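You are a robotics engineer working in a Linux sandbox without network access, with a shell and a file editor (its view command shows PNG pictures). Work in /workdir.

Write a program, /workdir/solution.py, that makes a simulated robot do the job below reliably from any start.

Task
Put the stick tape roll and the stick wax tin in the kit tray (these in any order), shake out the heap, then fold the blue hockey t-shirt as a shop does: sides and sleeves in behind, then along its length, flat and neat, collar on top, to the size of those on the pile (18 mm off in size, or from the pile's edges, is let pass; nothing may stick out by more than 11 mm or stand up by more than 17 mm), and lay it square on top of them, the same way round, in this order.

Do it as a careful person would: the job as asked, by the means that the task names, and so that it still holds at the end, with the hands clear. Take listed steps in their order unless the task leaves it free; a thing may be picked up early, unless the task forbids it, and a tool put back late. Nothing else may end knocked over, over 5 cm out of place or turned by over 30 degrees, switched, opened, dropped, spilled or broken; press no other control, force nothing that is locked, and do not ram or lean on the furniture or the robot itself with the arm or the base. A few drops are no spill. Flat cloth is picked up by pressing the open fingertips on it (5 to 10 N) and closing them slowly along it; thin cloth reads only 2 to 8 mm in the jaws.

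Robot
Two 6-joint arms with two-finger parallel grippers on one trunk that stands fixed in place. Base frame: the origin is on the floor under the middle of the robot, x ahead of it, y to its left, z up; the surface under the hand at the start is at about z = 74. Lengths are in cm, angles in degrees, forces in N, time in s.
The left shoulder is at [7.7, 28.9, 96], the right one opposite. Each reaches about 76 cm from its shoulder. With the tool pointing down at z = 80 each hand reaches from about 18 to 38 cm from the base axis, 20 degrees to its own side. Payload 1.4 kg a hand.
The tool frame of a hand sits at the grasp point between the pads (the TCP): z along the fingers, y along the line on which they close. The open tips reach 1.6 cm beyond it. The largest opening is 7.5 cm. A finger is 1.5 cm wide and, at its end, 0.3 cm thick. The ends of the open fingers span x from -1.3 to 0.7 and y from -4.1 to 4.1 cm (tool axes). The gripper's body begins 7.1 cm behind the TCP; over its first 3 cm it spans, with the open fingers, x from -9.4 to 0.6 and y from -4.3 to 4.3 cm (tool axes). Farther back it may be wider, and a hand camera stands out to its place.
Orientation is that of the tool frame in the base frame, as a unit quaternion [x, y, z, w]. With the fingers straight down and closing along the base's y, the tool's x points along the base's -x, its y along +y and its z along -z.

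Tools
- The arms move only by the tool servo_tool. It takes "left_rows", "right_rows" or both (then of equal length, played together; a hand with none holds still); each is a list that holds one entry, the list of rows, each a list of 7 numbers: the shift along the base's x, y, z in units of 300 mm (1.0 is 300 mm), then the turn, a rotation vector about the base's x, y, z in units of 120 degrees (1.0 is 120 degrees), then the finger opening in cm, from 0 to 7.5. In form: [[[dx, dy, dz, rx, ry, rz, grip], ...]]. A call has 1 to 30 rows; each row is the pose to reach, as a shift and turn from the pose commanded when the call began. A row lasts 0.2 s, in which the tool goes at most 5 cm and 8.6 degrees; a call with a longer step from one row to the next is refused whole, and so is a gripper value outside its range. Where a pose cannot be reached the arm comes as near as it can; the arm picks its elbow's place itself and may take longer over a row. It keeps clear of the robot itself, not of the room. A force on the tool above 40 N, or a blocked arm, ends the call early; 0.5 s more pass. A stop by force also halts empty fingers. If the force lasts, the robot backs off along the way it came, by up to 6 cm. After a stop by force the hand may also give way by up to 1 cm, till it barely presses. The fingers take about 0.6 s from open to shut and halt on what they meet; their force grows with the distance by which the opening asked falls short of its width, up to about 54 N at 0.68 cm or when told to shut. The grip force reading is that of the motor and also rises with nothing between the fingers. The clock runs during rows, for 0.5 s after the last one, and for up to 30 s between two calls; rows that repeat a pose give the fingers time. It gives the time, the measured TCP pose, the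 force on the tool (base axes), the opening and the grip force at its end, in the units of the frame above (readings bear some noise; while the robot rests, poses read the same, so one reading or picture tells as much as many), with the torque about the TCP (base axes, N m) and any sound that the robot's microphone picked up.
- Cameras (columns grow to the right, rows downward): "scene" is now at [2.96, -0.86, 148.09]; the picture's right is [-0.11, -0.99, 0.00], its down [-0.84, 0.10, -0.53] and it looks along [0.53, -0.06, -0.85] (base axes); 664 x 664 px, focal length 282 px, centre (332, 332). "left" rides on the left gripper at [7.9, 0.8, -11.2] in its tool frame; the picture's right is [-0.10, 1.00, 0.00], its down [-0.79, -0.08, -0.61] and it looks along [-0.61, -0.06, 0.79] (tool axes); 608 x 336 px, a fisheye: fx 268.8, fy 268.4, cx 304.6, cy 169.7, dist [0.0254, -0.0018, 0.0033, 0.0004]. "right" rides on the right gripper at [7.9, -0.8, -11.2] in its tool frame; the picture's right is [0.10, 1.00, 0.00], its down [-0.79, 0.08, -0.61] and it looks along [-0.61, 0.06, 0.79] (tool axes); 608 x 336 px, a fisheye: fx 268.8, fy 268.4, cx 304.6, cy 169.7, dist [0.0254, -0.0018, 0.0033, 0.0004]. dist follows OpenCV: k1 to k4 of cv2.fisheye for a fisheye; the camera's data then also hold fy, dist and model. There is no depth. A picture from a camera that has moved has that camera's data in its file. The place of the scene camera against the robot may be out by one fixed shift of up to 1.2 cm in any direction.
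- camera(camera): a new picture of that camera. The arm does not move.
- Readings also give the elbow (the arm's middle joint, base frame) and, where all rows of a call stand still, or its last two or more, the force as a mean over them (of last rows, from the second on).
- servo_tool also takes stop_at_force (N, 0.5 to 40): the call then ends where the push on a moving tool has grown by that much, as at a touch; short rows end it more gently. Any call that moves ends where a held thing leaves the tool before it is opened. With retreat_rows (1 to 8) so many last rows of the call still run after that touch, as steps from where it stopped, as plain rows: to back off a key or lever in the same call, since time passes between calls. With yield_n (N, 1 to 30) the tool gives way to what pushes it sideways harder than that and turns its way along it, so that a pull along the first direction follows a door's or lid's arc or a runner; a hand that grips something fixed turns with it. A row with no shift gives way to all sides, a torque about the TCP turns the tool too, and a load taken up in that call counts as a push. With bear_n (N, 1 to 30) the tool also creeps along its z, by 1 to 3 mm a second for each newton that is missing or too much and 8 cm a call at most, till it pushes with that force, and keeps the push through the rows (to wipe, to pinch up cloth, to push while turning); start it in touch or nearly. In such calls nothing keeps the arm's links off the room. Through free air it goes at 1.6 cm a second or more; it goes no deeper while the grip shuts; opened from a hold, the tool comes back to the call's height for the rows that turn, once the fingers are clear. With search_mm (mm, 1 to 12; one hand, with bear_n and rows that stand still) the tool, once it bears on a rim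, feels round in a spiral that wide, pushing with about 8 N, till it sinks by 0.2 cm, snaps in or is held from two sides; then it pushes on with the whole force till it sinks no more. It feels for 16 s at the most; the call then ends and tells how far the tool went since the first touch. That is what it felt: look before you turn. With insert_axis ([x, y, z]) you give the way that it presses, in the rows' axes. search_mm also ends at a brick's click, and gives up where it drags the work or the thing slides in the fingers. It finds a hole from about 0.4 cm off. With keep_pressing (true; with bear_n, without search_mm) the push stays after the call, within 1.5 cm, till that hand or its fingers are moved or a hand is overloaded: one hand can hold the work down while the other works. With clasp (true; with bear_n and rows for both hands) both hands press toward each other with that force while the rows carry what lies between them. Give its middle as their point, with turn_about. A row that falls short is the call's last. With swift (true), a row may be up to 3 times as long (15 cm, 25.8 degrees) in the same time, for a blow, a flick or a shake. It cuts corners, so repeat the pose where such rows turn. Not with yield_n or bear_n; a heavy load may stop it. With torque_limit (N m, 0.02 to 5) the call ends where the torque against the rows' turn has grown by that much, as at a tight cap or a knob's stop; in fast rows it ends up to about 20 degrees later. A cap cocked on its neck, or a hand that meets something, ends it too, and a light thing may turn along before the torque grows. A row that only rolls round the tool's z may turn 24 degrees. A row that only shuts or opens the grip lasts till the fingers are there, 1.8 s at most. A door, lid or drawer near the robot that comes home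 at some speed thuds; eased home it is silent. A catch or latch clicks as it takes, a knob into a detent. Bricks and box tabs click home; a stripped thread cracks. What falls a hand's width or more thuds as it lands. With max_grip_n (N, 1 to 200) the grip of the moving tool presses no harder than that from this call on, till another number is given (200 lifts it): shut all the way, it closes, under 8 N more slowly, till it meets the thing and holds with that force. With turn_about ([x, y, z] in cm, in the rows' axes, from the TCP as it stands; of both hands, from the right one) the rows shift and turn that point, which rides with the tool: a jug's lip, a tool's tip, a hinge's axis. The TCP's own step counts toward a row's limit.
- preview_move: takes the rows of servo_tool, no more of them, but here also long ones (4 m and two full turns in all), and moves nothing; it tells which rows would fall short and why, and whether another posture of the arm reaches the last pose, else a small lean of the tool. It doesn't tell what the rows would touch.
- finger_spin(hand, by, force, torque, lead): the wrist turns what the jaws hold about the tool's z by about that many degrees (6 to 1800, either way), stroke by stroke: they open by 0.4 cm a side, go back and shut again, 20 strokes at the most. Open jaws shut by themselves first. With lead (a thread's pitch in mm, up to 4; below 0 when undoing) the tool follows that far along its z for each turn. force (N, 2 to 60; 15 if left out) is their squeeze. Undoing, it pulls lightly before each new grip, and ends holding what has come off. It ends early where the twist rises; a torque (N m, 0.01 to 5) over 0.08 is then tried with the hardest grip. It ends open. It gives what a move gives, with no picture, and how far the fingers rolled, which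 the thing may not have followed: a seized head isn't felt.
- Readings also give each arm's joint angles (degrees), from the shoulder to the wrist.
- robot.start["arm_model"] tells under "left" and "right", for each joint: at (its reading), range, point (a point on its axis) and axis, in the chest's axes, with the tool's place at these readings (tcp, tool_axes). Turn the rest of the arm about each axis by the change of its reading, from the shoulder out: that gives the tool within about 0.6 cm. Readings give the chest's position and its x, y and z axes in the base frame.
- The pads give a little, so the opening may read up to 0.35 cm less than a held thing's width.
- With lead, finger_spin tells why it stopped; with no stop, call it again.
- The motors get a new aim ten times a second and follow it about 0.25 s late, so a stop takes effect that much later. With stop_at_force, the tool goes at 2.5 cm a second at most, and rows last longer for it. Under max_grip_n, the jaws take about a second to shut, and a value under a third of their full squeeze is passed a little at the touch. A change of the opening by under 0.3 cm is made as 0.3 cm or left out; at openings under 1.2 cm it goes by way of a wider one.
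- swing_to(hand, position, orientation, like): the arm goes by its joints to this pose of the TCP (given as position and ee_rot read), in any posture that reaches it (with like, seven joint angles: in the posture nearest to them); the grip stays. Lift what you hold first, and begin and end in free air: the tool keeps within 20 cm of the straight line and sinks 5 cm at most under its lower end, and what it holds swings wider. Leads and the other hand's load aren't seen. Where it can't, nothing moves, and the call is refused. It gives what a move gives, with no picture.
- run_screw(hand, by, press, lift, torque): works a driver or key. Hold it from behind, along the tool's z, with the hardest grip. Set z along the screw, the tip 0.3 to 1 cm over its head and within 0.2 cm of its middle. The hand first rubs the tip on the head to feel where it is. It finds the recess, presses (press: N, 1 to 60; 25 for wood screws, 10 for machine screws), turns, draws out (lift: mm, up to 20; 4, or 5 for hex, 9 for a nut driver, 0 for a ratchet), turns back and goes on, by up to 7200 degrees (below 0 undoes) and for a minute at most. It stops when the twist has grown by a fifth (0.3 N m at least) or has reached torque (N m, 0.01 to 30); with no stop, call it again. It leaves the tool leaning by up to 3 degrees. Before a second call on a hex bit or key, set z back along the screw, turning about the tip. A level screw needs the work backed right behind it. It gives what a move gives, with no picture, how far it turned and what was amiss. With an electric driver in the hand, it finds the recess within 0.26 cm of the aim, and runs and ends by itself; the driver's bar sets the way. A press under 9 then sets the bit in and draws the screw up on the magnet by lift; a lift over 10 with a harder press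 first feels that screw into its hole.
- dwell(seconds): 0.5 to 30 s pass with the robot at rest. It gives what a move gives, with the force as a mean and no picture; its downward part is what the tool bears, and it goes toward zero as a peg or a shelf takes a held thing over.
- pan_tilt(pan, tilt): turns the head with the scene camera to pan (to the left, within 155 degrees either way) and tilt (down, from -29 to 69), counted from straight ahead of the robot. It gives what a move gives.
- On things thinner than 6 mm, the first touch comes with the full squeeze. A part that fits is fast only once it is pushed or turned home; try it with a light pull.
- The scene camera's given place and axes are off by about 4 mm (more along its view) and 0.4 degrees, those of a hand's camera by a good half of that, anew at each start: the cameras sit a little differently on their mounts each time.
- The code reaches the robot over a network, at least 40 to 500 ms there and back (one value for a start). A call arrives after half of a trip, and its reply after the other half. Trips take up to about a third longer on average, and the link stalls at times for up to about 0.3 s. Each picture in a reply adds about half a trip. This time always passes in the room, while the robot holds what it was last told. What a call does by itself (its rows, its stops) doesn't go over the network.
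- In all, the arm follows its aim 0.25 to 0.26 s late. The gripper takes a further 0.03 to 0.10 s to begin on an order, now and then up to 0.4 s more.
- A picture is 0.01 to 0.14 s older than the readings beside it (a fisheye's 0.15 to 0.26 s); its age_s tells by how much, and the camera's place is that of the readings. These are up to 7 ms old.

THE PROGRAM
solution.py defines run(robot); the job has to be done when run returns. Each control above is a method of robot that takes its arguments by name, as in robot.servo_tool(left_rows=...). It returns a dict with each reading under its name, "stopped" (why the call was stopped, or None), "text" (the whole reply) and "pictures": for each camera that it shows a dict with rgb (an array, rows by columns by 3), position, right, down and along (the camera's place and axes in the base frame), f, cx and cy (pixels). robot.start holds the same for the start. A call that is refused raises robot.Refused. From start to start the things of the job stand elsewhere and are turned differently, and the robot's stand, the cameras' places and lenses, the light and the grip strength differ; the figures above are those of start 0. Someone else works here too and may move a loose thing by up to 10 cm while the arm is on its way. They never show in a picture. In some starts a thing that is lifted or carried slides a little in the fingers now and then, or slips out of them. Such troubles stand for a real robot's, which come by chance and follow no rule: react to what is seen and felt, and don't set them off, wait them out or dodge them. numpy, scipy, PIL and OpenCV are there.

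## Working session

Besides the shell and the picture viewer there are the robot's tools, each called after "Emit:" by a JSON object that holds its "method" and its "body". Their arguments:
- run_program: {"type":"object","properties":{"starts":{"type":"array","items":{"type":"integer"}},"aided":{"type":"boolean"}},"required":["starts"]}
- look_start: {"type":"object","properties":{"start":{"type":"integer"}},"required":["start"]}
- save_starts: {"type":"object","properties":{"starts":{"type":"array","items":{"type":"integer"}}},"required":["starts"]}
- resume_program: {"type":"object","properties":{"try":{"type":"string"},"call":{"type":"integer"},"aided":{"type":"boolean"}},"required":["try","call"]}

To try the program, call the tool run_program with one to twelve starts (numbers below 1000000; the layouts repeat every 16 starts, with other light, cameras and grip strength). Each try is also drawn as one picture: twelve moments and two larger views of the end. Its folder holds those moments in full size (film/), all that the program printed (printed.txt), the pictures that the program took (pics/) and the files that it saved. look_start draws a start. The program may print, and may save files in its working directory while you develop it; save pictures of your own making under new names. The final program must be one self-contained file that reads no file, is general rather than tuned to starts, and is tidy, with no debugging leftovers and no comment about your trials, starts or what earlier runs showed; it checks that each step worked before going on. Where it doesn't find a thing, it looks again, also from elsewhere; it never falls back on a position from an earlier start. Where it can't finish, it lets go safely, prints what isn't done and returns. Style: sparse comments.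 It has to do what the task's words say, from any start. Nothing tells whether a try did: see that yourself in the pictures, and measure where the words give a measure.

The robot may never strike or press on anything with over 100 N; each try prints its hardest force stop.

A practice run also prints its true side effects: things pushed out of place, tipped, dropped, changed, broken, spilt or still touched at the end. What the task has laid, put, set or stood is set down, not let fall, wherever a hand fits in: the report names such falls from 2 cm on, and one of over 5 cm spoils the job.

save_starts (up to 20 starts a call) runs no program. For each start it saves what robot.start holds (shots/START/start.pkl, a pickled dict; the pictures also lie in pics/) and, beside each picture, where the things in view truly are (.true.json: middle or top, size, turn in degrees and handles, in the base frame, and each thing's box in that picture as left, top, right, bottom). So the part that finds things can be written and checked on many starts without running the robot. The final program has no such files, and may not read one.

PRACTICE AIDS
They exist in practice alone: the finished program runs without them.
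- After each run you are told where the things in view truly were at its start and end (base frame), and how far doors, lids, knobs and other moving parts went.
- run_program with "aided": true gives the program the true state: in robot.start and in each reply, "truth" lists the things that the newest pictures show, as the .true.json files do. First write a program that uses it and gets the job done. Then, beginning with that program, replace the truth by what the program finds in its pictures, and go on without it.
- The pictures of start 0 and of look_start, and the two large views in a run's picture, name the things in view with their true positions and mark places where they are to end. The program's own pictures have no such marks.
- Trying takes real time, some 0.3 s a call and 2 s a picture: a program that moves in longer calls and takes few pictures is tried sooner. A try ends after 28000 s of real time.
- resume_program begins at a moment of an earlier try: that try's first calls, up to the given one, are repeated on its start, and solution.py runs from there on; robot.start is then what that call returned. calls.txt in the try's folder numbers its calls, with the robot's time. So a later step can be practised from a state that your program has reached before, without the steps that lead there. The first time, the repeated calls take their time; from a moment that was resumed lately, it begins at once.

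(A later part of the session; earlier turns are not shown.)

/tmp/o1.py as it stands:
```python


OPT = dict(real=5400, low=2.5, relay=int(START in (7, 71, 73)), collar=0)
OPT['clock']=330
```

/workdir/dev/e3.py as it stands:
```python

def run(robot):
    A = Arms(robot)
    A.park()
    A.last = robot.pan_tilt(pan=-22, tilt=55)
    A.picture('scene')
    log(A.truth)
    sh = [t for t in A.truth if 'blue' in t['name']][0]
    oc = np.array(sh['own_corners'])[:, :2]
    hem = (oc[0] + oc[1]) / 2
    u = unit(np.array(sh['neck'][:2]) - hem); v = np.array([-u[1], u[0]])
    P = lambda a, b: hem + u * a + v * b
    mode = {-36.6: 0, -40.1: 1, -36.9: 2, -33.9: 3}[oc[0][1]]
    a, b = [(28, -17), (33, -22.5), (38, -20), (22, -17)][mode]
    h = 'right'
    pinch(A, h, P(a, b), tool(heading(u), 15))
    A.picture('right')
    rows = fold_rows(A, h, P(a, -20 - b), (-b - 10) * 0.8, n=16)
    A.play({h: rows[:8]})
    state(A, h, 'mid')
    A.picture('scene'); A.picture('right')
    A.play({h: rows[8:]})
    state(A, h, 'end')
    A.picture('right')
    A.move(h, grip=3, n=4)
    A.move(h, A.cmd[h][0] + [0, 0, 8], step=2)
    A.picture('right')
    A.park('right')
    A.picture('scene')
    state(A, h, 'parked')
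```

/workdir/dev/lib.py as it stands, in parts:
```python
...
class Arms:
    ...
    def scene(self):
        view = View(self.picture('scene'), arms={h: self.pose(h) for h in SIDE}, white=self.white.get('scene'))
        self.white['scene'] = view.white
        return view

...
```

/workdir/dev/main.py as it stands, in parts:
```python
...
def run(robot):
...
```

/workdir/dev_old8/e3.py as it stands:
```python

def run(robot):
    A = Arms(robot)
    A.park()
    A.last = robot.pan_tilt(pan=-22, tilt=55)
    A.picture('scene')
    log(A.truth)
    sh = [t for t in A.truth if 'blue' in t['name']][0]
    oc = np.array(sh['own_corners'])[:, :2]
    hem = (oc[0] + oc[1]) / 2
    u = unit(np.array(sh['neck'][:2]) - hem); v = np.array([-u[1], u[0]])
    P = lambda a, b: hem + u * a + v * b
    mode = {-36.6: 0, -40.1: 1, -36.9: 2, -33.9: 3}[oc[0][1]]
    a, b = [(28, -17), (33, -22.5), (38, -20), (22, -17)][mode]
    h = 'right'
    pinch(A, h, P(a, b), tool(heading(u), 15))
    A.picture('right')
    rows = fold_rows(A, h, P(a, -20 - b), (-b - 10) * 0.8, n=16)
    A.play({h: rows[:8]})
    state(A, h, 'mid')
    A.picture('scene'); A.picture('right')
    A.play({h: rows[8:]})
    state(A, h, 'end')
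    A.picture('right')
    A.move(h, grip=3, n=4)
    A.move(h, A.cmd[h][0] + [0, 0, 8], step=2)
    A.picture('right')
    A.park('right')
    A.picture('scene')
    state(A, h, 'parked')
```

```bash
cd /workdir; grep -n -A28 '^def lay_by_the_hem' runs/022_start0/solution.py | cut -c1-220; grep -n -A22 '^def lay_open' runs/021_start0/solution.py | cut -c1-220; for d in runs/022_start* runs/021_start*; do echo "$d $(ls $d/tags 2>/dev/null| grep png | tr '\n' ' ' | sed 's/_scene.png//g' | cut -c1-260)"; done; sed -n 1,20p dev/e6.py | cut -c1-160; grep -n '^def ' dev/e5.py dev/e6.py dev/e4.py dev/e3.py
```

```text
1540:def lay_by_the_hem(A, mask, ends, H):
1541-    """Shakes the t-shirt by its hem corners and lays it on its print. Where it won't lie open, the hands keep it."""
1542-    for h, p in ends.items():
1543-        pinch(A, h, p, H.yaw, 0.5 * unit(H(12, 0) - p), mask)
1544-    x = max(A.edge + 1.0, 27)
1545-    for attempt, limit in enumerate(OPT.get('limits', (0.45, 0.6, 0.8))):
1546-        span = hang_by_the_hem(A)
1547-        if span is None:
1548-            break
1549-        for way, step, swift in OPT['ways'][attempt % len(OPT['ways'])]:
1550-            carry(A, abreast(span, [(max(a, x + (z > 5) * 4), z) for a, z in way]), step, **({'swift': True} if swift else {}))
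1551-        view = A.scene()
1552-        mask = view.cloth(0.4)
1553-        F, misfit = fit_shirt(mask, 0, 0, grown(view.plan('seen'), -3) & ~overhang(A))
1554-        COUNT['laid'] = 1; facts(A, 'laid'); log('LAID', F.o, F.yaw, 'misfit', misfit, 'print', print_area(view, mask))  # DEV
1555-        if misfit < limit:
1556-            carry(A, {h: ([A.tip(h) + to_height(A, h, 1.6)], A.cmd[h][1]) for h in SIDE})
1557-            let_go(A, {h: (-1.0, 1.5 * s) for h, s in SIDE.items()})
1558-            return True
1559-    return False
1560-
1561-
1562-def shake_out(A, view, mask, _):
1563-    if clear_tray(A):
1564-        return None
1565-    hem = hem_in_reach(A, view, mask, (0, 180))
1566-    if not hem:
1567-        span = take_far_corners(A, mask)
1568-    elif lay_by_the_hem(A, mask, *hem):
1423:def lay_open(A):
1424-    """Shakes the t-shirt by one side and lays it toward the robot. Face down and flat, it gets that side turned in."""
1425-    G, cost = place_for_laying(A)
1426-    log('place', G.o, G.yaw, cost)  # DEV
1427-    y = G(*BY_THE_TIP['left'] * np.array([1, -1]))[1] + A.offset['left'][1]
1428-    for _ in range(2):
1429-        span = stretch(A, (44, y - 18, TABLE + 53), 30, 41, 8.5, -70) - 1.0
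1430-        x = max(G(20, -15)[0], 24.5)
1431-        low = [3.0 + 3.6 * beyond(x, G(a, -b)[0]) ** 0.66 for a, b in BY_THE_TIP.values()]
1432-        if OPT.get('fling'):
1433-            carry(A, between(y, span, [(66, 48, 56), (67, 45, 53), (60, 32, 40), (46, 18, 27)], -70), 12.0, swift=True)
1434-        else:
1435-            carry(A, between(y, span, [(68, 48, 56)], -70), 4.5)
1436-        carry(A, between(y, span, [(63, 35, 43), (46, 18, 27)][2 * bool(OPT.get('fling')):] + [(x + 6, low[0] + 3, low[1] + 1), (x, *low)], -70), 4.0)
1437-        view = A.scene()
1438-        mask = view.cloth(0.4)
1439-        F, misfit = fit_shirt(mask, -1, G.yaw, grown(view.plan('seen'), -3))
1440-        printed = print_area(view, closed(mask, 14) & drawn(F(np.array([12, 42, 42, 12]), np.array([-9, -9, 9, 9]))))
1441-        facts(A, 'laid'); log('LAID', F.o, F.yaw, 'misfit', misfit, 'print', printed, 'low', low)  # DEV
1442-        if printed > 4 or misfit < OPT.get('laid', 0.7):
1443-            break
1444-    if printed > 4 or misfit > OPT.get('laid', 0.7):
1445-        set_down(A, SIDE)
runs/022_start0 
runs/022_start1 
runs/022_start10 
runs/022_start12 
runs/022_start15 
runs/022_start2 
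runs/022_start3 
runs/022_start4 
runs/022_start5 
runs/022_start7 
runs/022_start8 
runs/022_start9 
runs/021_start0 
runs/021_start10 
runs/021_start12 
runs/021_start13 
runs/021_start14 
runs/021_start2 
runs/021_start3 
runs/021_start4 
runs/021_start5 
runs/021_start6 
runs/021_start7 
runs/021_start8 


def fold_sides(A):
    oc = corners(A)[:, :2]
    hem = (oc[0] + oc[1]) / 2
    F = Frame(hem, heading(oc[4] - hem))
    h = 'right'
    for s in (-1, 1):
        grab(A, {h: (F(33, s * 23), F.yaw + s * 10)}, opening=3.5)
        t = tip_of(A, h)
        A.play({h: trace(A, h, arch(t, F(36, s * (22.0 - 23), t[2] + 1.2), 8.5), 2 * F.yaw - yaw_of(A.cmd[h][1]))})
        release(A, [h])
    for s in (-1, 1):
        held(A, 'sides')
        c = corners(A)[(s + 1) // 2, :2]
        if s * F.local(c)[1] > 7:
            grab(A, {h: (c + 1.5 * F.u - s * 0.8 * F.v, F.yaw)}, opening=3.5)
            t = tip_of(A, h)
            A.play({h: trace(A, h, arch(t, F(1.2, s * 4.0, t[2] + 1), 0.35 * abs(F.local(c)[1] - s * 4), 8))})
            release(A, [h])
dev/e5.py:7:def corners(A):
dev/e5.py:12:def held(A, tag=''):
dev/e5.py:24:def grab(A, spots, opening=4.0, z=TABLE):
dev/e5.py:33:def radial(h, p):
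dev/e5.py:37:def stretch(A, x, yc, z, start, most, dz=0):
dev/e5.py:49:def heap(A):
dev/e5.py:127:def flat(A):
dev/e5.py:200:def run(robot):
dev/e6.py:3:def fold_sides(A):
dev/e6.py:25:def dubins_tow(T0, th0, T1, th1, r=12.0, step=2.5):
dev/e6.py:44:def tow(A, yaw, edge_first):
dev/e6.py:78:def length_a(A, F, L, w, low):
dev/e6.py:108:def length_b(A, F, L, w, page):
dev/e6.py:147:def side_hold(A):
dev/e6.py:181:def heap(A):
dev/e6.py:219:def run(robot):
dev/e4.py:2:def run(robot):
dev/e3.py:2:def run(robot):
```

```bash
cd /workdir; grep -HE '^LAID' runs/022_start*/log.txt | cut -c1-140; grep -h "^edge" runs/022_start*/log.txt | head -3 | cut -c1-400; ls runs/022_start7 runs/022_start7/pics | tr '\n' ' ' | cut -c1-900
```

```text
runs/022_start10/log.txt:LAID [18.7 -2.7] 3.75 misfit 0.4 print 0.0
runs/022_start5/log.txt:LAID [23.5 -0.3] 0.0 misfit 0.56 print 0.0
runs/022_start5/log.txt:LAID [23.5 -0.4] 0.0 misfit 0.56 print 0.0
runs/022_start7/log.txt:LAID [24.5  2.6] -11.0 misfit 0.58 print 0.0
runs/022_start7/log.txt:LAID [25.  -5.1] 20.0 misfit 0.61 print 0.0
runs/022_start7/log.txt:LAID [25.  -3.8] 17.75 misfit 0.58 print 0.0
runs/022_start7/log.txt:LAID [25.4 -5. ] 19.0 misfit 0.61 print 0.0
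runs/022_start7/log.txt:LAID [24.8  1.8] -8.25 misfit 0.62 print 0.0
runs/022_start7/log.txt:LAID [24.1 -4.1] 11.5 misfit 0.67 print 0.0
runs/022_start7/log.txt:LAID [26.1  6.1] -19.0 misfit 0.68 print 0.0
runs/022_start7/log.txt:LAID [25.9 -5.5] 20.75 misfit 0.71 print 0.0
runs/022_start7/log.txt:LAID [24.7 -3.8] 18.25 misfit 0.66 print 0.0
runs/022_start7/log.txt:LAID [25.  -5.2] 19.0 misfit 0.66 print 0.0
runs/022_start8/log.txt:LAID [22.  -1.2] 0.0 misfit 1.22 print 0.0
runs/022_start8/log.txt:LAID [22.1 -6.2] 0.25 misfit 0.96 print 0.0
runs/022_start8/log.txt:LAID [22.2 -0.2] 1.0 misfit 2.09 print 0.0
runs/022_start9/log.txt:LAID [23.7  2.9] -12.0 misfit 0.55 print 0.0
runs/022_start9/log.txt:LAID [23.8 -4.6] 14.75 misfit 0.59 print 0.0
runs/022_start9/log.txt:LAID [24.7  3.9] -12.0 misfit 0.66 print 0.0
runs/022_start9/log.txt:LAID [23.9  3.2] -10.0 misfit 0.61 print 0.0
runs/022_start9/log.txt:LAID [24.5  3.9] -12.0 misfit 0.57 print 0.0
runs/022_start9/log.txt:LAID [24.3 -0.8] 2.0 misfit 0.61 print 0.0
runs/022_start9/log.txt:LAID [24.8 -4. ] 12.0 misfit 0.59 print 0.0
runs/022_start9/log.txt:LAID [25.1  3.8] -11.0 misfit 0.62 print 0.0
runs/022_start9/log.txt:LAID [24.4  3.3] -11.0 misfit 0.5 print 0.0
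runs/022_start9/log.txt:LAID [23.6  2.1] -12.0 misfit 0.51 print 0.0
runs/022_start9/log.txt:LAID [24.7 -0.8] -2.0 misfit 0.67 print 0.0
runs/022_start9/log.txt:LAID [24.7 -6.2] 15.0 misfit 0.63 print 0.0
runs/022_start9/log.txt:LAID [23.9  3.8] -12.75 misfit 0.56 print 0.0
runs/022_start9/log.txt:LAID [23.1  2.9] -10.0 misfit 0.53 print 0.0
runs/022_start9/log.txt:LAID [23.5  4.4] -14.0 misfit 0.61 print 0.0
edge 29.0 54.5 {'real': 4000, 'tow': ((2.4, 2.4), 7.2, None), 'relay': False, 'ways': [[([(65, 54), (72.5, 48), (71, 41), (0, 7), (0, 3)], 4.5, 0)], [([(71, 50.5)], 4.5, 0), ([(73, 47), (73, 41), (0, 7), (0, 3)], 3.5, 0)], [([(60, 55), (70, 51), (74, 44), (72, 36), (60, 27)], 9.0, 1), ([(0, 7), (0, 3)], 4.0, 0)], [([(62, 55), (72, 49), (76, 43), (74, 34), (0, 7), (0, 3)], 4.8, 0)]]}
edge 24.0 50.5 {'real': 4000, 'tow': ((1.7, 3.0), 4.6, 90), 'relay': False, 'ways': [[([(65, 54), (72.5, 48), (71, 41), (0, 7), (0, 3)], 4.5, 0)], [([(71, 50.5)], 4.5, 0), ([(73, 47), (73, 41), (0, 7), (0, 3)], 3.5, 0)], [([(60, 55), (70, 51), (74, 44), (72, 36), (60, 27)], 9.0, 1), ([(0, 7), (0, 3)], 4.0, 0)], [([(62, 55), (72, 49), (76, 43), (74, 34), (0, 7), (0, 3)], 4.8, 0)]]}
edge 23.25 50.25 {'real': 4000, 'tow': ((2.4, 2.4), 7.2, None), 'relay': False, 'ways': [[([(65, 54), (72.5, 48), (71, 41), (0, 7), (0, 3)], 4.5, 0)], [([(71, 50.5)], 4.5, 0), ([(73, 47), (73, 41), (0, 7), (0, 3)], 3.5, 0)], [([(60, 55), (70, 51), (74, 44), (72, 36), (60, 27)], 9.0, 1), ([(0, 7), (0, 3)], 4.0, 0)], [([(62, 55), (72, 49), (76, 43), (74, 34), (0, 7), (0, 3)], 4.8, 0)]]}
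runs/022_start7: calls.txt film film.png log.txt mark_133.pkl mark_194.pkl mark_58.pkl mark_74.pkl pics printed.txt solution.py  runs/022_start7/pics: 000_left.json 000_left.png 000_right.json 000_right.png 000_scene.json 000_scene.png 004_scene.json 004_scene.png 006_scene.json 006_scene.png 007_scene.json 007_scene.png 008_scene.json 008_scene.png 009_scene.json 009_scene.png 010_scene.json 010_scene.png 013_left.json 013_left.png 017_left.json 017_left.png 020_left.json 020_left.png 025_scene.json 025_scene.png 032_scene.json 032_scene.png 033_scene.json 033_scene.png 034_scene.json 034_scene.png 035_scene.json 035_scene.png 038_left.json 038_left.png 041_scene.json 041_scene.png 042_scene.json 042_scene.png 043_scene.json 043_scene.png 044_scene.json 044_scene.png 047_left.json 047_left.png 051_left.json 051_left.png 056_scene.json 056_scene.png 063_scene.json 063_scene.png 064_scene
```

```bash
cd /workdir; python3 - <<'E'
import glob,subprocess,os
fs=[]
for s,k in ((7,6),(9,8),(5,3),(10,3)):
    f=sorted(glob.glob(f'runs/022_start{s}/pics/*scene.png'))
    if s==7: fs+=f[-16:-4:2]+f[-15:-4:2][:0]
    elif s==9: fs+=f[-20:-6:2]
    else: print(s,[x[-13:-10] for x in f])
print(fs)
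subprocess.run(['python3','dev/show.py','5',*fs],env={**os.environ,'RES':'0.2','BOX':'(14,82,-36,32)'})
E
grep -n -B3 -A12 '^LAID' runs/022_start10/log.txt | cut -c1-170 | head -40
```

```text
5 ['000', '003', '005', '006', '007', '008', '009', '010', '011', '028', '029', '030', '031', '032', '049', '056', '057', '058', '059', '071', '078', '079', '080', '081', '097', '113', '126', '128', '143', '145', '163', '165', '179', '181', '201', '202', '204', '209', '210', '213', '217', '245', '246', '260']
10 ['000', '004', '006', '009', '012', '013', '014', '015', '027', '035', '036', '037', '038', '050', '057', '058', '059', '060', '061', '062', '079', '080', '092', '112', '126', '128', '143', '150', '162', '164', '178', '180', '200', '201', '203', '207', '242', '243', '257']
['runs/022_start7/pics/193_scene.png', 'runs/022_start7/pics/201_scene.png', 'runs/022_start7/pics/204_scene.png', 'runs/022_start7/pics/210_scene.png', 'runs/022_start7/pics/216_scene.png', 'runs/022_start7/pics/240_scene.png', 'runs/022_start9/pics/229_scene.png', 'runs/022_start9/pics/237_scene.png', 'runs/022_start9/pics/241_scene.png', 'runs/022_start9/pics/247_scene.png', 'runs/022_start9/pics/253_scene.png', 'runs/022_start9/pics/282_scene.png', 'runs/022_start9/pics/289_scene.png']
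106-  PTS taut t=320 hR(51.2,-16.1,130.4) hL(51.5,12.4,131.6) sL(45.9,16.7,93.7) sR(50.7,-19.7,89.4) nk(46.5,2.3,84.4) top 133.4
107-  print pixels 791
108-  PTS laid t=326 hR(28.6,-16.9,76.9) hL(28.6,13.4,76.4) sL(54.1,24.5,74.6) sR(62.2,-21.0,75.5) nk(67.5,1.7,74.2) top 78.9
109:LAID [18.7 -2.7] 3.75 misfit 0.4 print 0.0
110-  PTS look t=338 hR(28.1,-18.4,75.5) hL(28.9,13.9,74.7) sL(54.1,24.5,74.6) sR(62.2,-20.9,75.5) nk(67.5,1.7,74.2) top 77.3
111-FIT 0 [19.1 -2.8] 5.0 1.22
112-MARK shake_out 180
113-  hems (0.43, array([24.2, -2.1]), 2, np.float64(35.9)) (1.49, array([ 43.2, -19. ]), 84, np.float64(36.0))
114-  outline left at [25.7 14.1] was [-0.2  0.5] now [0.1 0.4] misfit 0.09 pitch -6.0 yaw 1.72
115-  outline left at [25.7 14.1] was [0.1 0.4] now [-0.4  0.1] misfit 0.18 pitch -6.0 yaw 1.72
116-touch    t=344.7 real=3645 left tip [26.  14.4 74.5] cmd [26.  14.4 74.5] F [0.6, 1.2, 8.3] w 2.82 gf 0.0 
117-    miss [-0.7 -0.1] along, across [-0.7 -0.1]
118-shut     t=356.5 real=3753 left tip [26.2 13.9 74.5] cmd [26.2 13.9 74.5] F [-0.6, 0.8, 7.9] w 0.25 gf 13.6 
119-wait     t=357.8 real=3766 left tip [26.2 13.9 74.5] cmd [26.2 13.9 74.5] F [-0.2, 0.3, 7.9] w 0.25 gf 13.4 
120-wait     t=359.1 real=3778 left tip [26.3 14.  74.7] cmd [26.2 13.9 75. ] F [0.5, -1.1, -0.1] w 0.25 gf 13.3 
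121-wait     t=360.4 real=3789 left tip [26.4 13.9 75. ] cmd [26.2 13.9 75.5] F [-0.2, -0.3, -1.6] w 0.25 gf 13.2 
```

View /workdir/v/a.png

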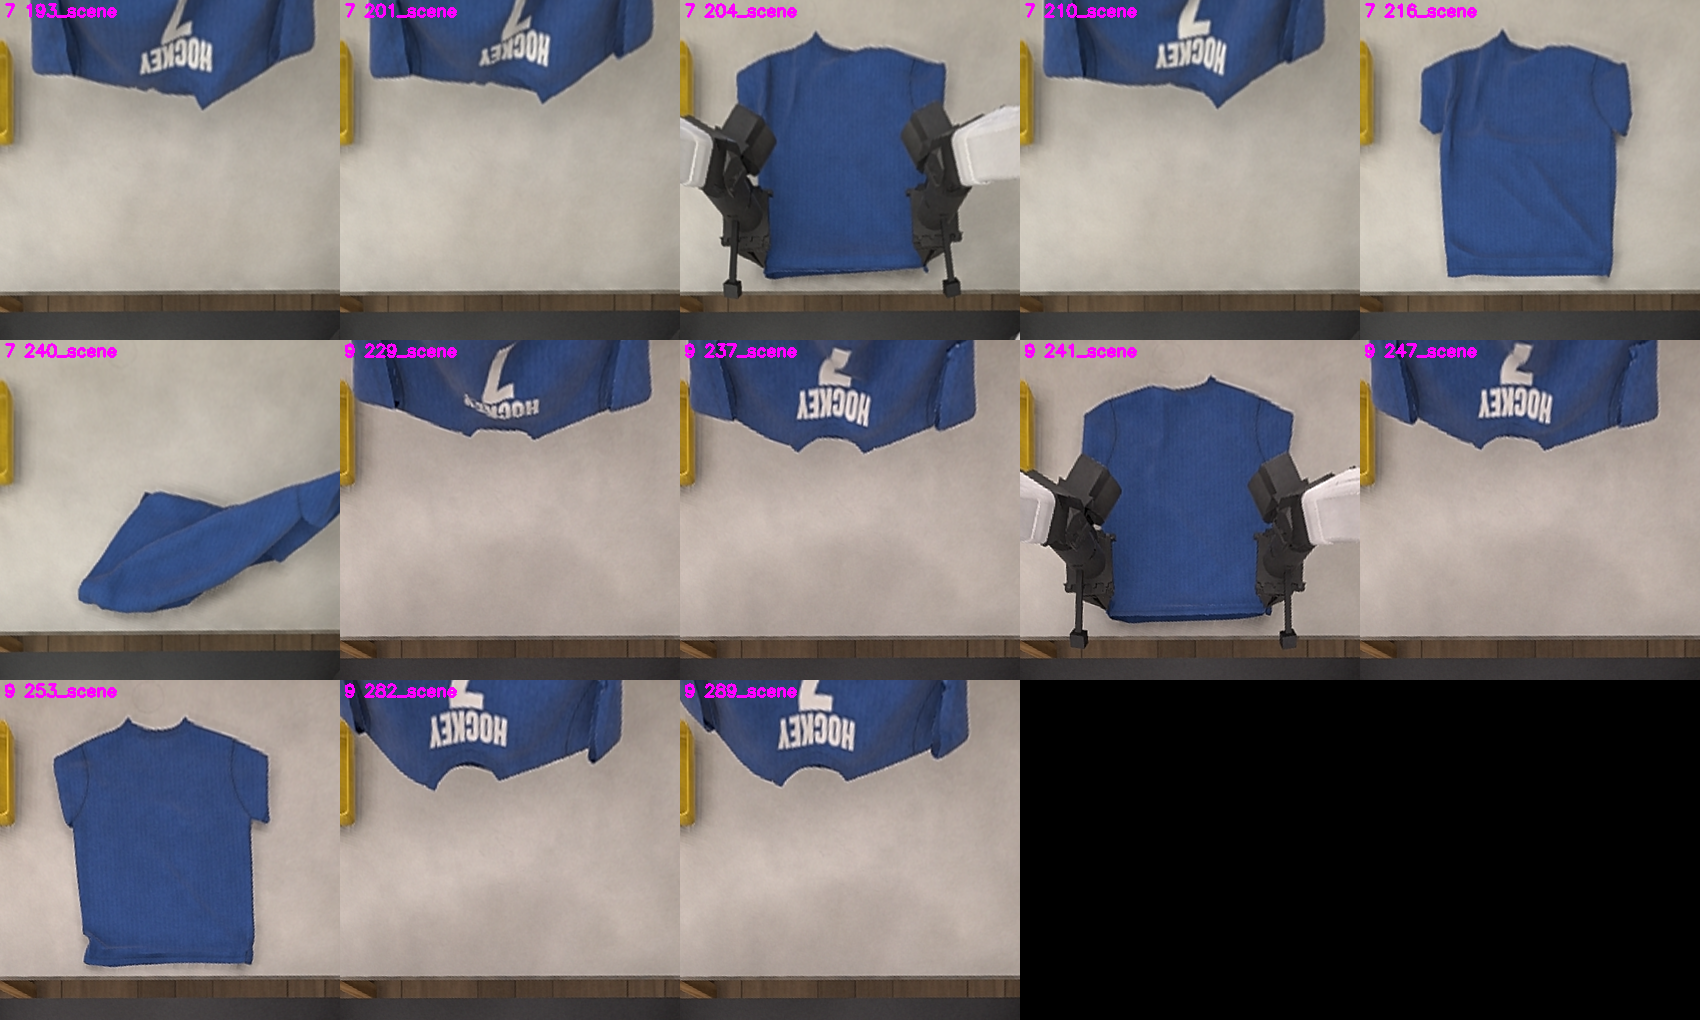

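```bash
cd /workdir; RES=0.15 BOX="(18,80,-24,24)" python3 dev/show.py 6 $(for s in 32 40 71 36; do ls runs/028_start$s/tags/*{look,ahead,down,packet}_scene.png | sort | awk '/ahead/{print p2; print p1; f=1} f&&n++<4{print} {p2=p1;p1=$0}'; done)
```

```text
(no output)
```

View /workdir/v/a.png

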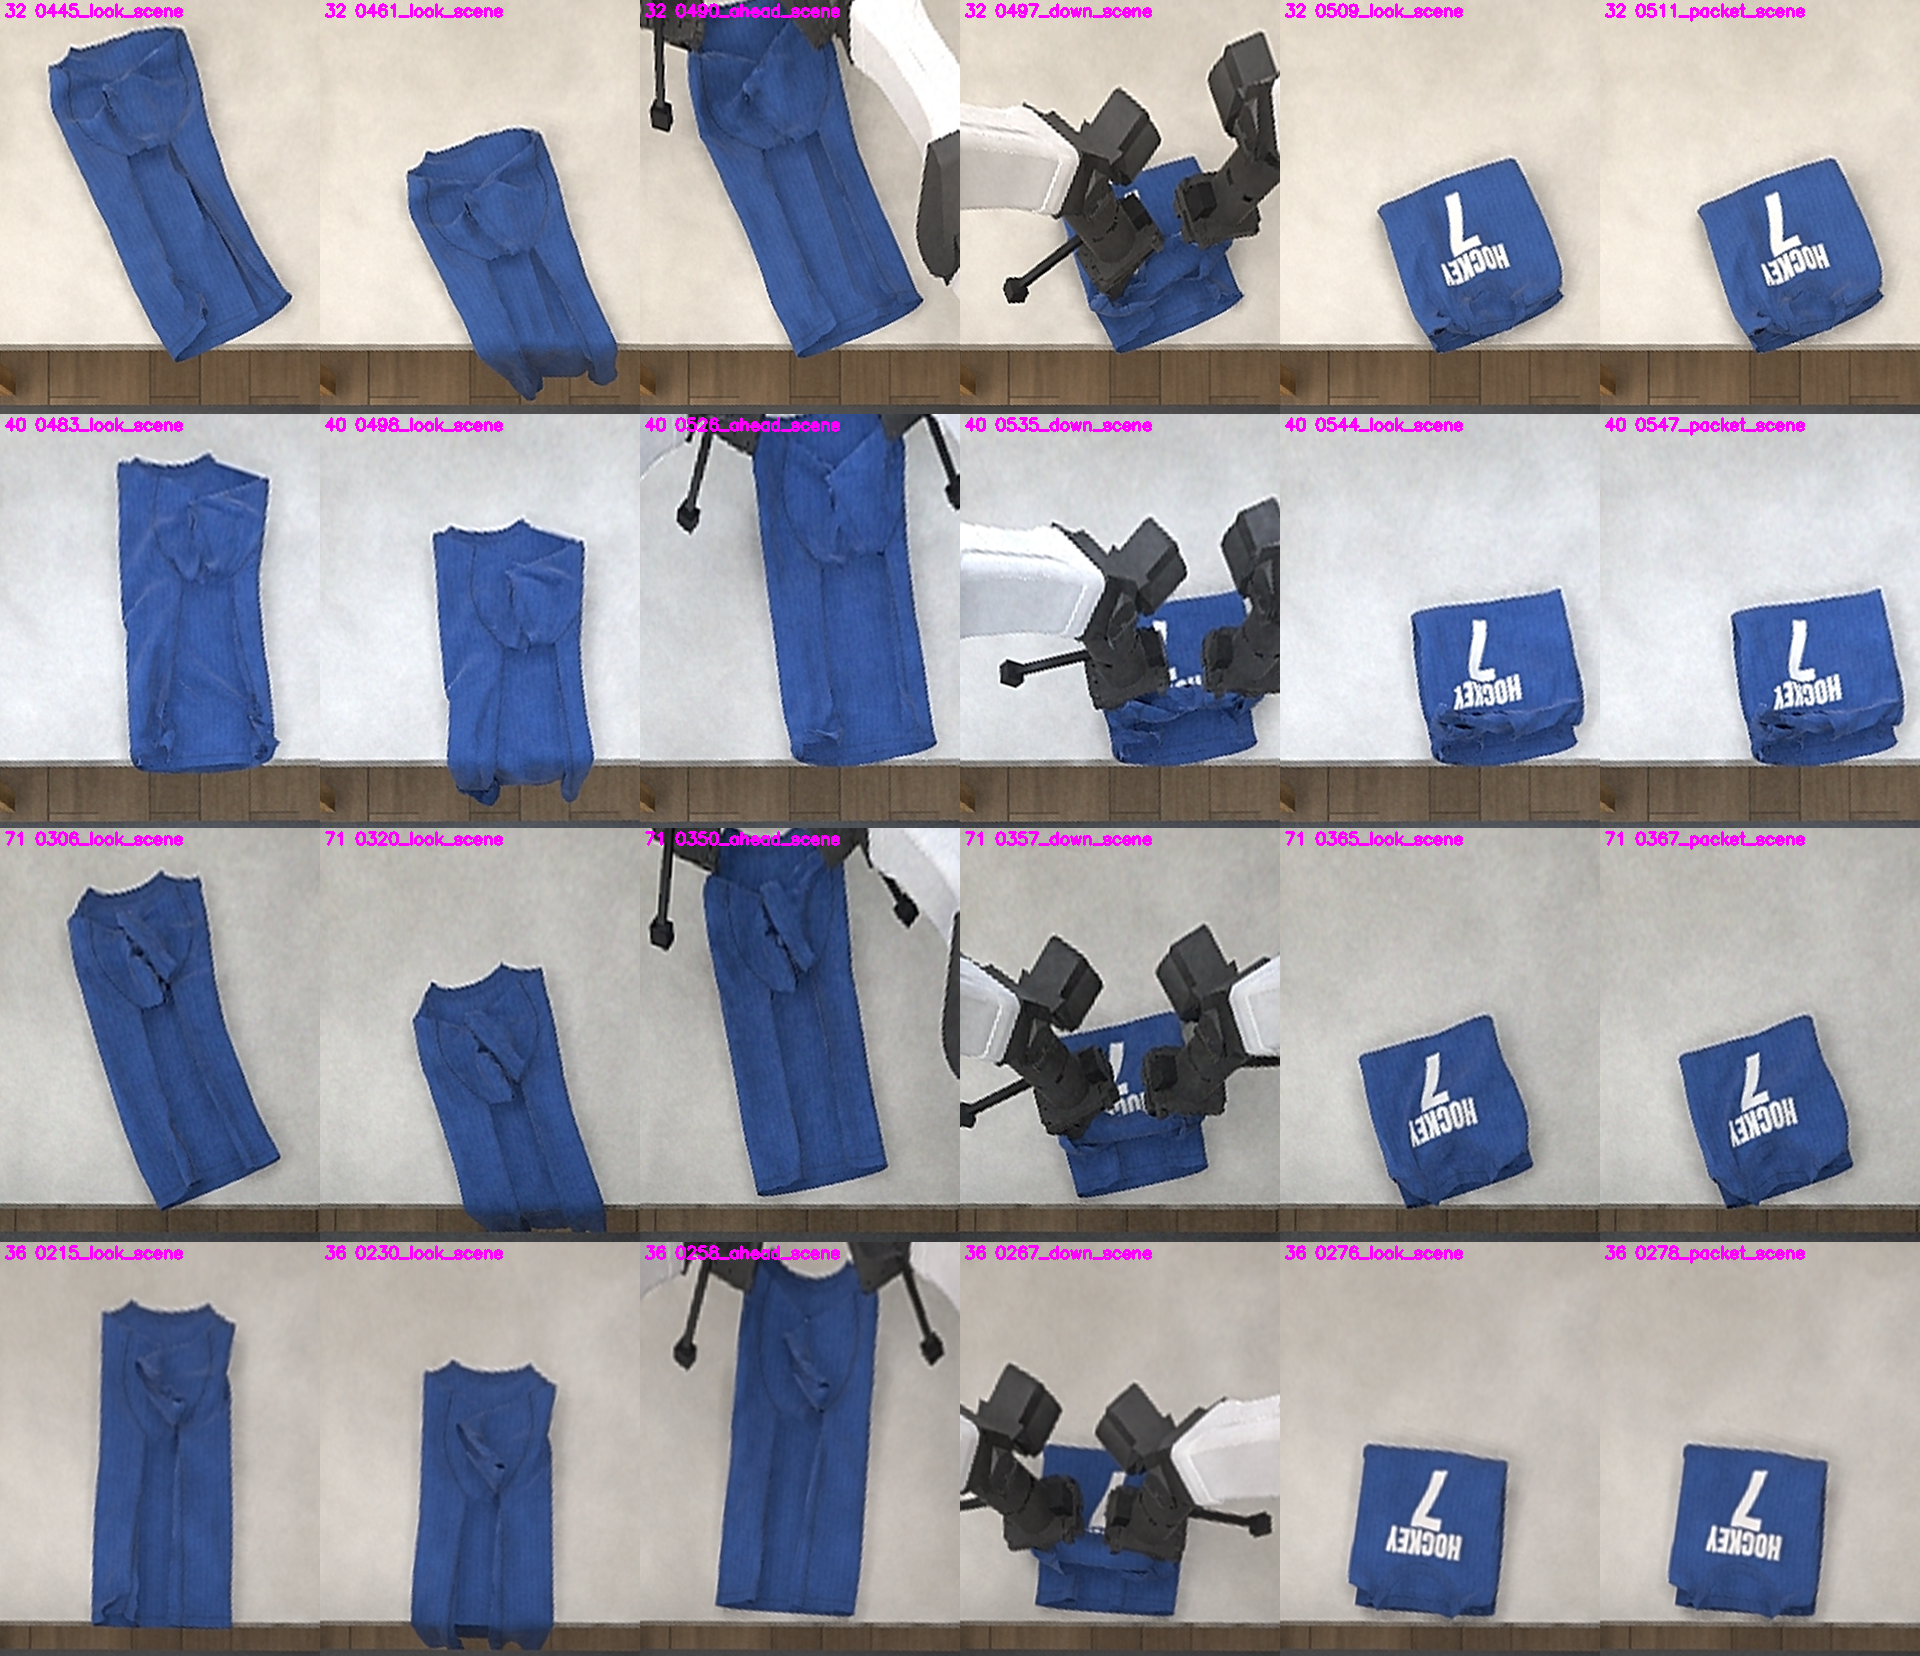

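```bash
cd /workdir/dev; wc -l *.py; cat mk.sh; cat o1.py; cat main.py
```

```text
    24 all.py
    84 common.py
   105 dbg.py
    32 e1.py
     6 e2.py
    30 e3.py
    46 e4.py
   212 e5.py
   243 e6.py
    23 e7.py
    20 e8.py
    19 e9.py
    15 fin.py
    29 fin2.py
    30 fitcol.py
    31 fitcol2.py
    17 fitcol3.py
    25 fitcol4.py
    37 fitcol5.py
    16 fitcol6.py
   256 fold.py
   245 heap.py
   388 lib.py
   119 main.py
     2 matplotlib_free.py
   138 mock.py
   176 moves.py
     3 o1.py
     3 o2.py
    42 probe.py
    15 probe2.py
    36 probe_old.py
    19 show.py
     3 sub.py
    10 t2.py
    13 t_things.py
     6 t_vis.py
   247 things.py
   153 tow.py
    18 util.py
    10 v1.py
     7 v2.py
   459 vis.py
  3412 total
#!/bin/bash
cd /workdir/dev; cat lib.py vis.py things.py moves.py fold.py heap.py tow.py dbg.py main.py "$@" > ../solution.py; python3 -c "import ast;ast.parse(open('../solution.py').read())"


OPT = dict(real=5400, low=2.5, relay=int(START in (7, 71, 73)), collar=0)


# ---------------------------------------------------------------- the job

LAST_FRESH_START = 900.0


def folded_step(A, view, mask, near, done):
    """The next step and its frame for a t-shirt that was last at near, if it shows a fold that came out well."""
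    printed = print_area(view, mask, 1.2)
    points = GRID[view.cloth(1.2 if printed > 6 else 0.9)]
    along, overhangs = near.local(points)[:, 0], points[:, 0] < A.edge + 1
    cut = overhangs.any() and printed <= 6
    F, length, sides = oblong(points[along > min(along[overhangs].max() + 1, along.max() - 10)] if cut else points, near.yaw)
    widths = np.diff(sides)[:-1]
    log('OBLONG', F.o, F.yaw, length, 'print', printed, '\n', sides.T, np.diff(sides).T)  # DEV
    if 16.0 < widths.min() and widths.max() < 25:
        if printed > 6 and 20 < length < 27:
            return smooth_collar if printed < 54 and smooth_collar not in done[-2:-1] else measure_packet, F
        if printed <= 6 and (25 if cut else 45) < length < 52:
            return fold_strip, Frame(F(length - LENGTH, 0), F.yaw)
    F, misfit = fit_shirt(mask, 1, near.yaw, ~overhang(A))
    log('FIT', 1, F.o, F.yaw, misfit, fold_line(view, F))  # DEV
    if printed <= 6 and misfit < 1.0 and all(b and 6 < b < 14.8 for b in fold_line(view, F)):
        return fold_second_side, F


def open_step(A, view, mask, done):
    """The next step and its frame for a t-shirt that lies open on its print, the collar away from the robot."""
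    F, misfit = fit_shirt(mask, seen=~overhang(A))
    log('FIT', 0, F.o, F.yaw, misfit)  # DEV
    if print_area(view, mask, 1.2) > 6 or abs(F.yaw) > 30 or misfit > 3.2:
        return None
    if COUNT.get('laid', 0) < OPT.get('relay', 0): return lay_again, F  # DEV
    B, body_misfit = fit_body(mask, F, ~overhang(A))
    sleeves = [sleeve_end(mask, B, s)[1] for s in SIDE.values()]
    hem = sum(middling(cloth_ends(view, B(np.arange(4.0, 10), np.zeros(6)), s * B.v, 0.4, 24)) or 18.2 for s in SIDE.values())
    collar = collar_rise(mask, B)
    log('BODY', B.o, B.yaw, body_misfit, 'sleeves', np.array(sleeves), 'hem', hem, 'collar', collar)  # DEV
    if body_misfit < 1.8 and misfit > 0.45 and collar > OPT.get('collar', 1.6):
        if 1.2 < min(sleeves) < 7.5 and done[-3:].count(tug_sleeves) < 2:
            return tug_sleeves, B
        if min(sleeves) > 6 and hem < OPT.get('hem', 34.5) and tug_hem not in done[-2:]:
            return tug_hem, B
    if misfit < 0.9 and collar > 1.6 and plan_first_side(A, F, None)[0] < 90:
        return fold_first_side, F
    return (lay_again, B) if body_misfit < 1.8 else None


def next_step(A, view, mask, near, done):
    """The step that the t-shirt is ready for, and its frame. near: its frame after the last step, if known."""
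    if A.packet:
        guess, size = A.packet
        guesses = guess, Frame(GRID[view.cloth(1.5 + float(drape(A, guess.o)))].mean(0), guess.yaw)
        F, cover = max((fit_packet(view, G, size, lambda points: drape(A, points)) for G in guesses), key=lambda f: f[1])
        log('PACKET AT', F.o, F.yaw, cover)  # DEV
        A.packet = (F, size) if cover > 0.6 else None
        if A.packet:
            return square_up if norm(F.o - A.pile.o) < 8 else stack, F
    if near is not None and abs(near.yaw) > 20 and done[-1] in (shake_out, lay_again, spread):
        F, misfit = fit_yoke(mask, near, -np.sign(near.yaw), ~overhang(A))
        log('YOKE', F.o, F.yaw, misfit, print_area(view, mask, 1.2))  # DEV
        if misfit < 0.9 and print_area(view, mask, 1.2) <= 6:
            return spread, F
    folding = near is not None and done[-1] not in (shake_out, lay_again, spread, tug_sleeves, tug_hem)
    return folding and folded_step(A, view, mask, near, done) or open_step(A, view, mask, done) or (shake_out, None)


def fold_and_stack(A):
    """Looks before each step, and starts over by shaking the t-shirt out if a fold has gone wrong."""
    F, failures, done = None, 0, []
    for _ in range(60):
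        try:
            view = look_for(A, lambda view: view if area(view.plan('blue') & on_table(A)) > 30 else None)
            if view is None:
                return False
            mask = view.cloth(0.4)
            facts(A, 'look')  # DEV
            step, F = next_step(A, view, mask, F, done) if failures < 3 else (shake_out, None)
            mark(A, step.__name__, F)  # DEV
            if stop_here(A, step): return False  # DEV
            if step in (shake_out, lay_again) and A.last['clock'] > LAST_FRESH_START:
                return False
            done.append(step)
            F, failures = step(A, view, mask, F), 0
            if F is STACKED or done[-4:] == [square_up] * 4:
                return True
        except Trouble as trouble:
            print('Trying again:', trouble)
            log('TROUBLE', trouble)  # DEV
            failures += 1
            recover(A)
    return False


def run(robot):
    log('WALL', time.time())  # DEV
    if START == 100: return  # DEV
    A = Arms(Counted(robot))
    try:
        A.park(angle=85)
        A.robot.pan_tilt(pan=HEAD[0], tilt=HEAD[1])
        A.edge, A.end = find_table(A.scene())
        A.pile = look_for(A, find_pile)
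        log('edge', A.edge, A.end, OPT)
        log('left out', stow_both(A))
        try:
            log('DONE', fold_and_stack(A))
        except TimeUp:
            log('TIME UP')
            A.robot.limit = 1e9
            recover(A)
        A.robot.limit = 1e9
        if A.tray_home and not OPT.get('nohome'):
            log('HOME', bring_tray(A, [A.tray_home]))
        A.park()
    except Exception:
        log(traceback.format_exc())
        facts(A, 'fail', True)
```

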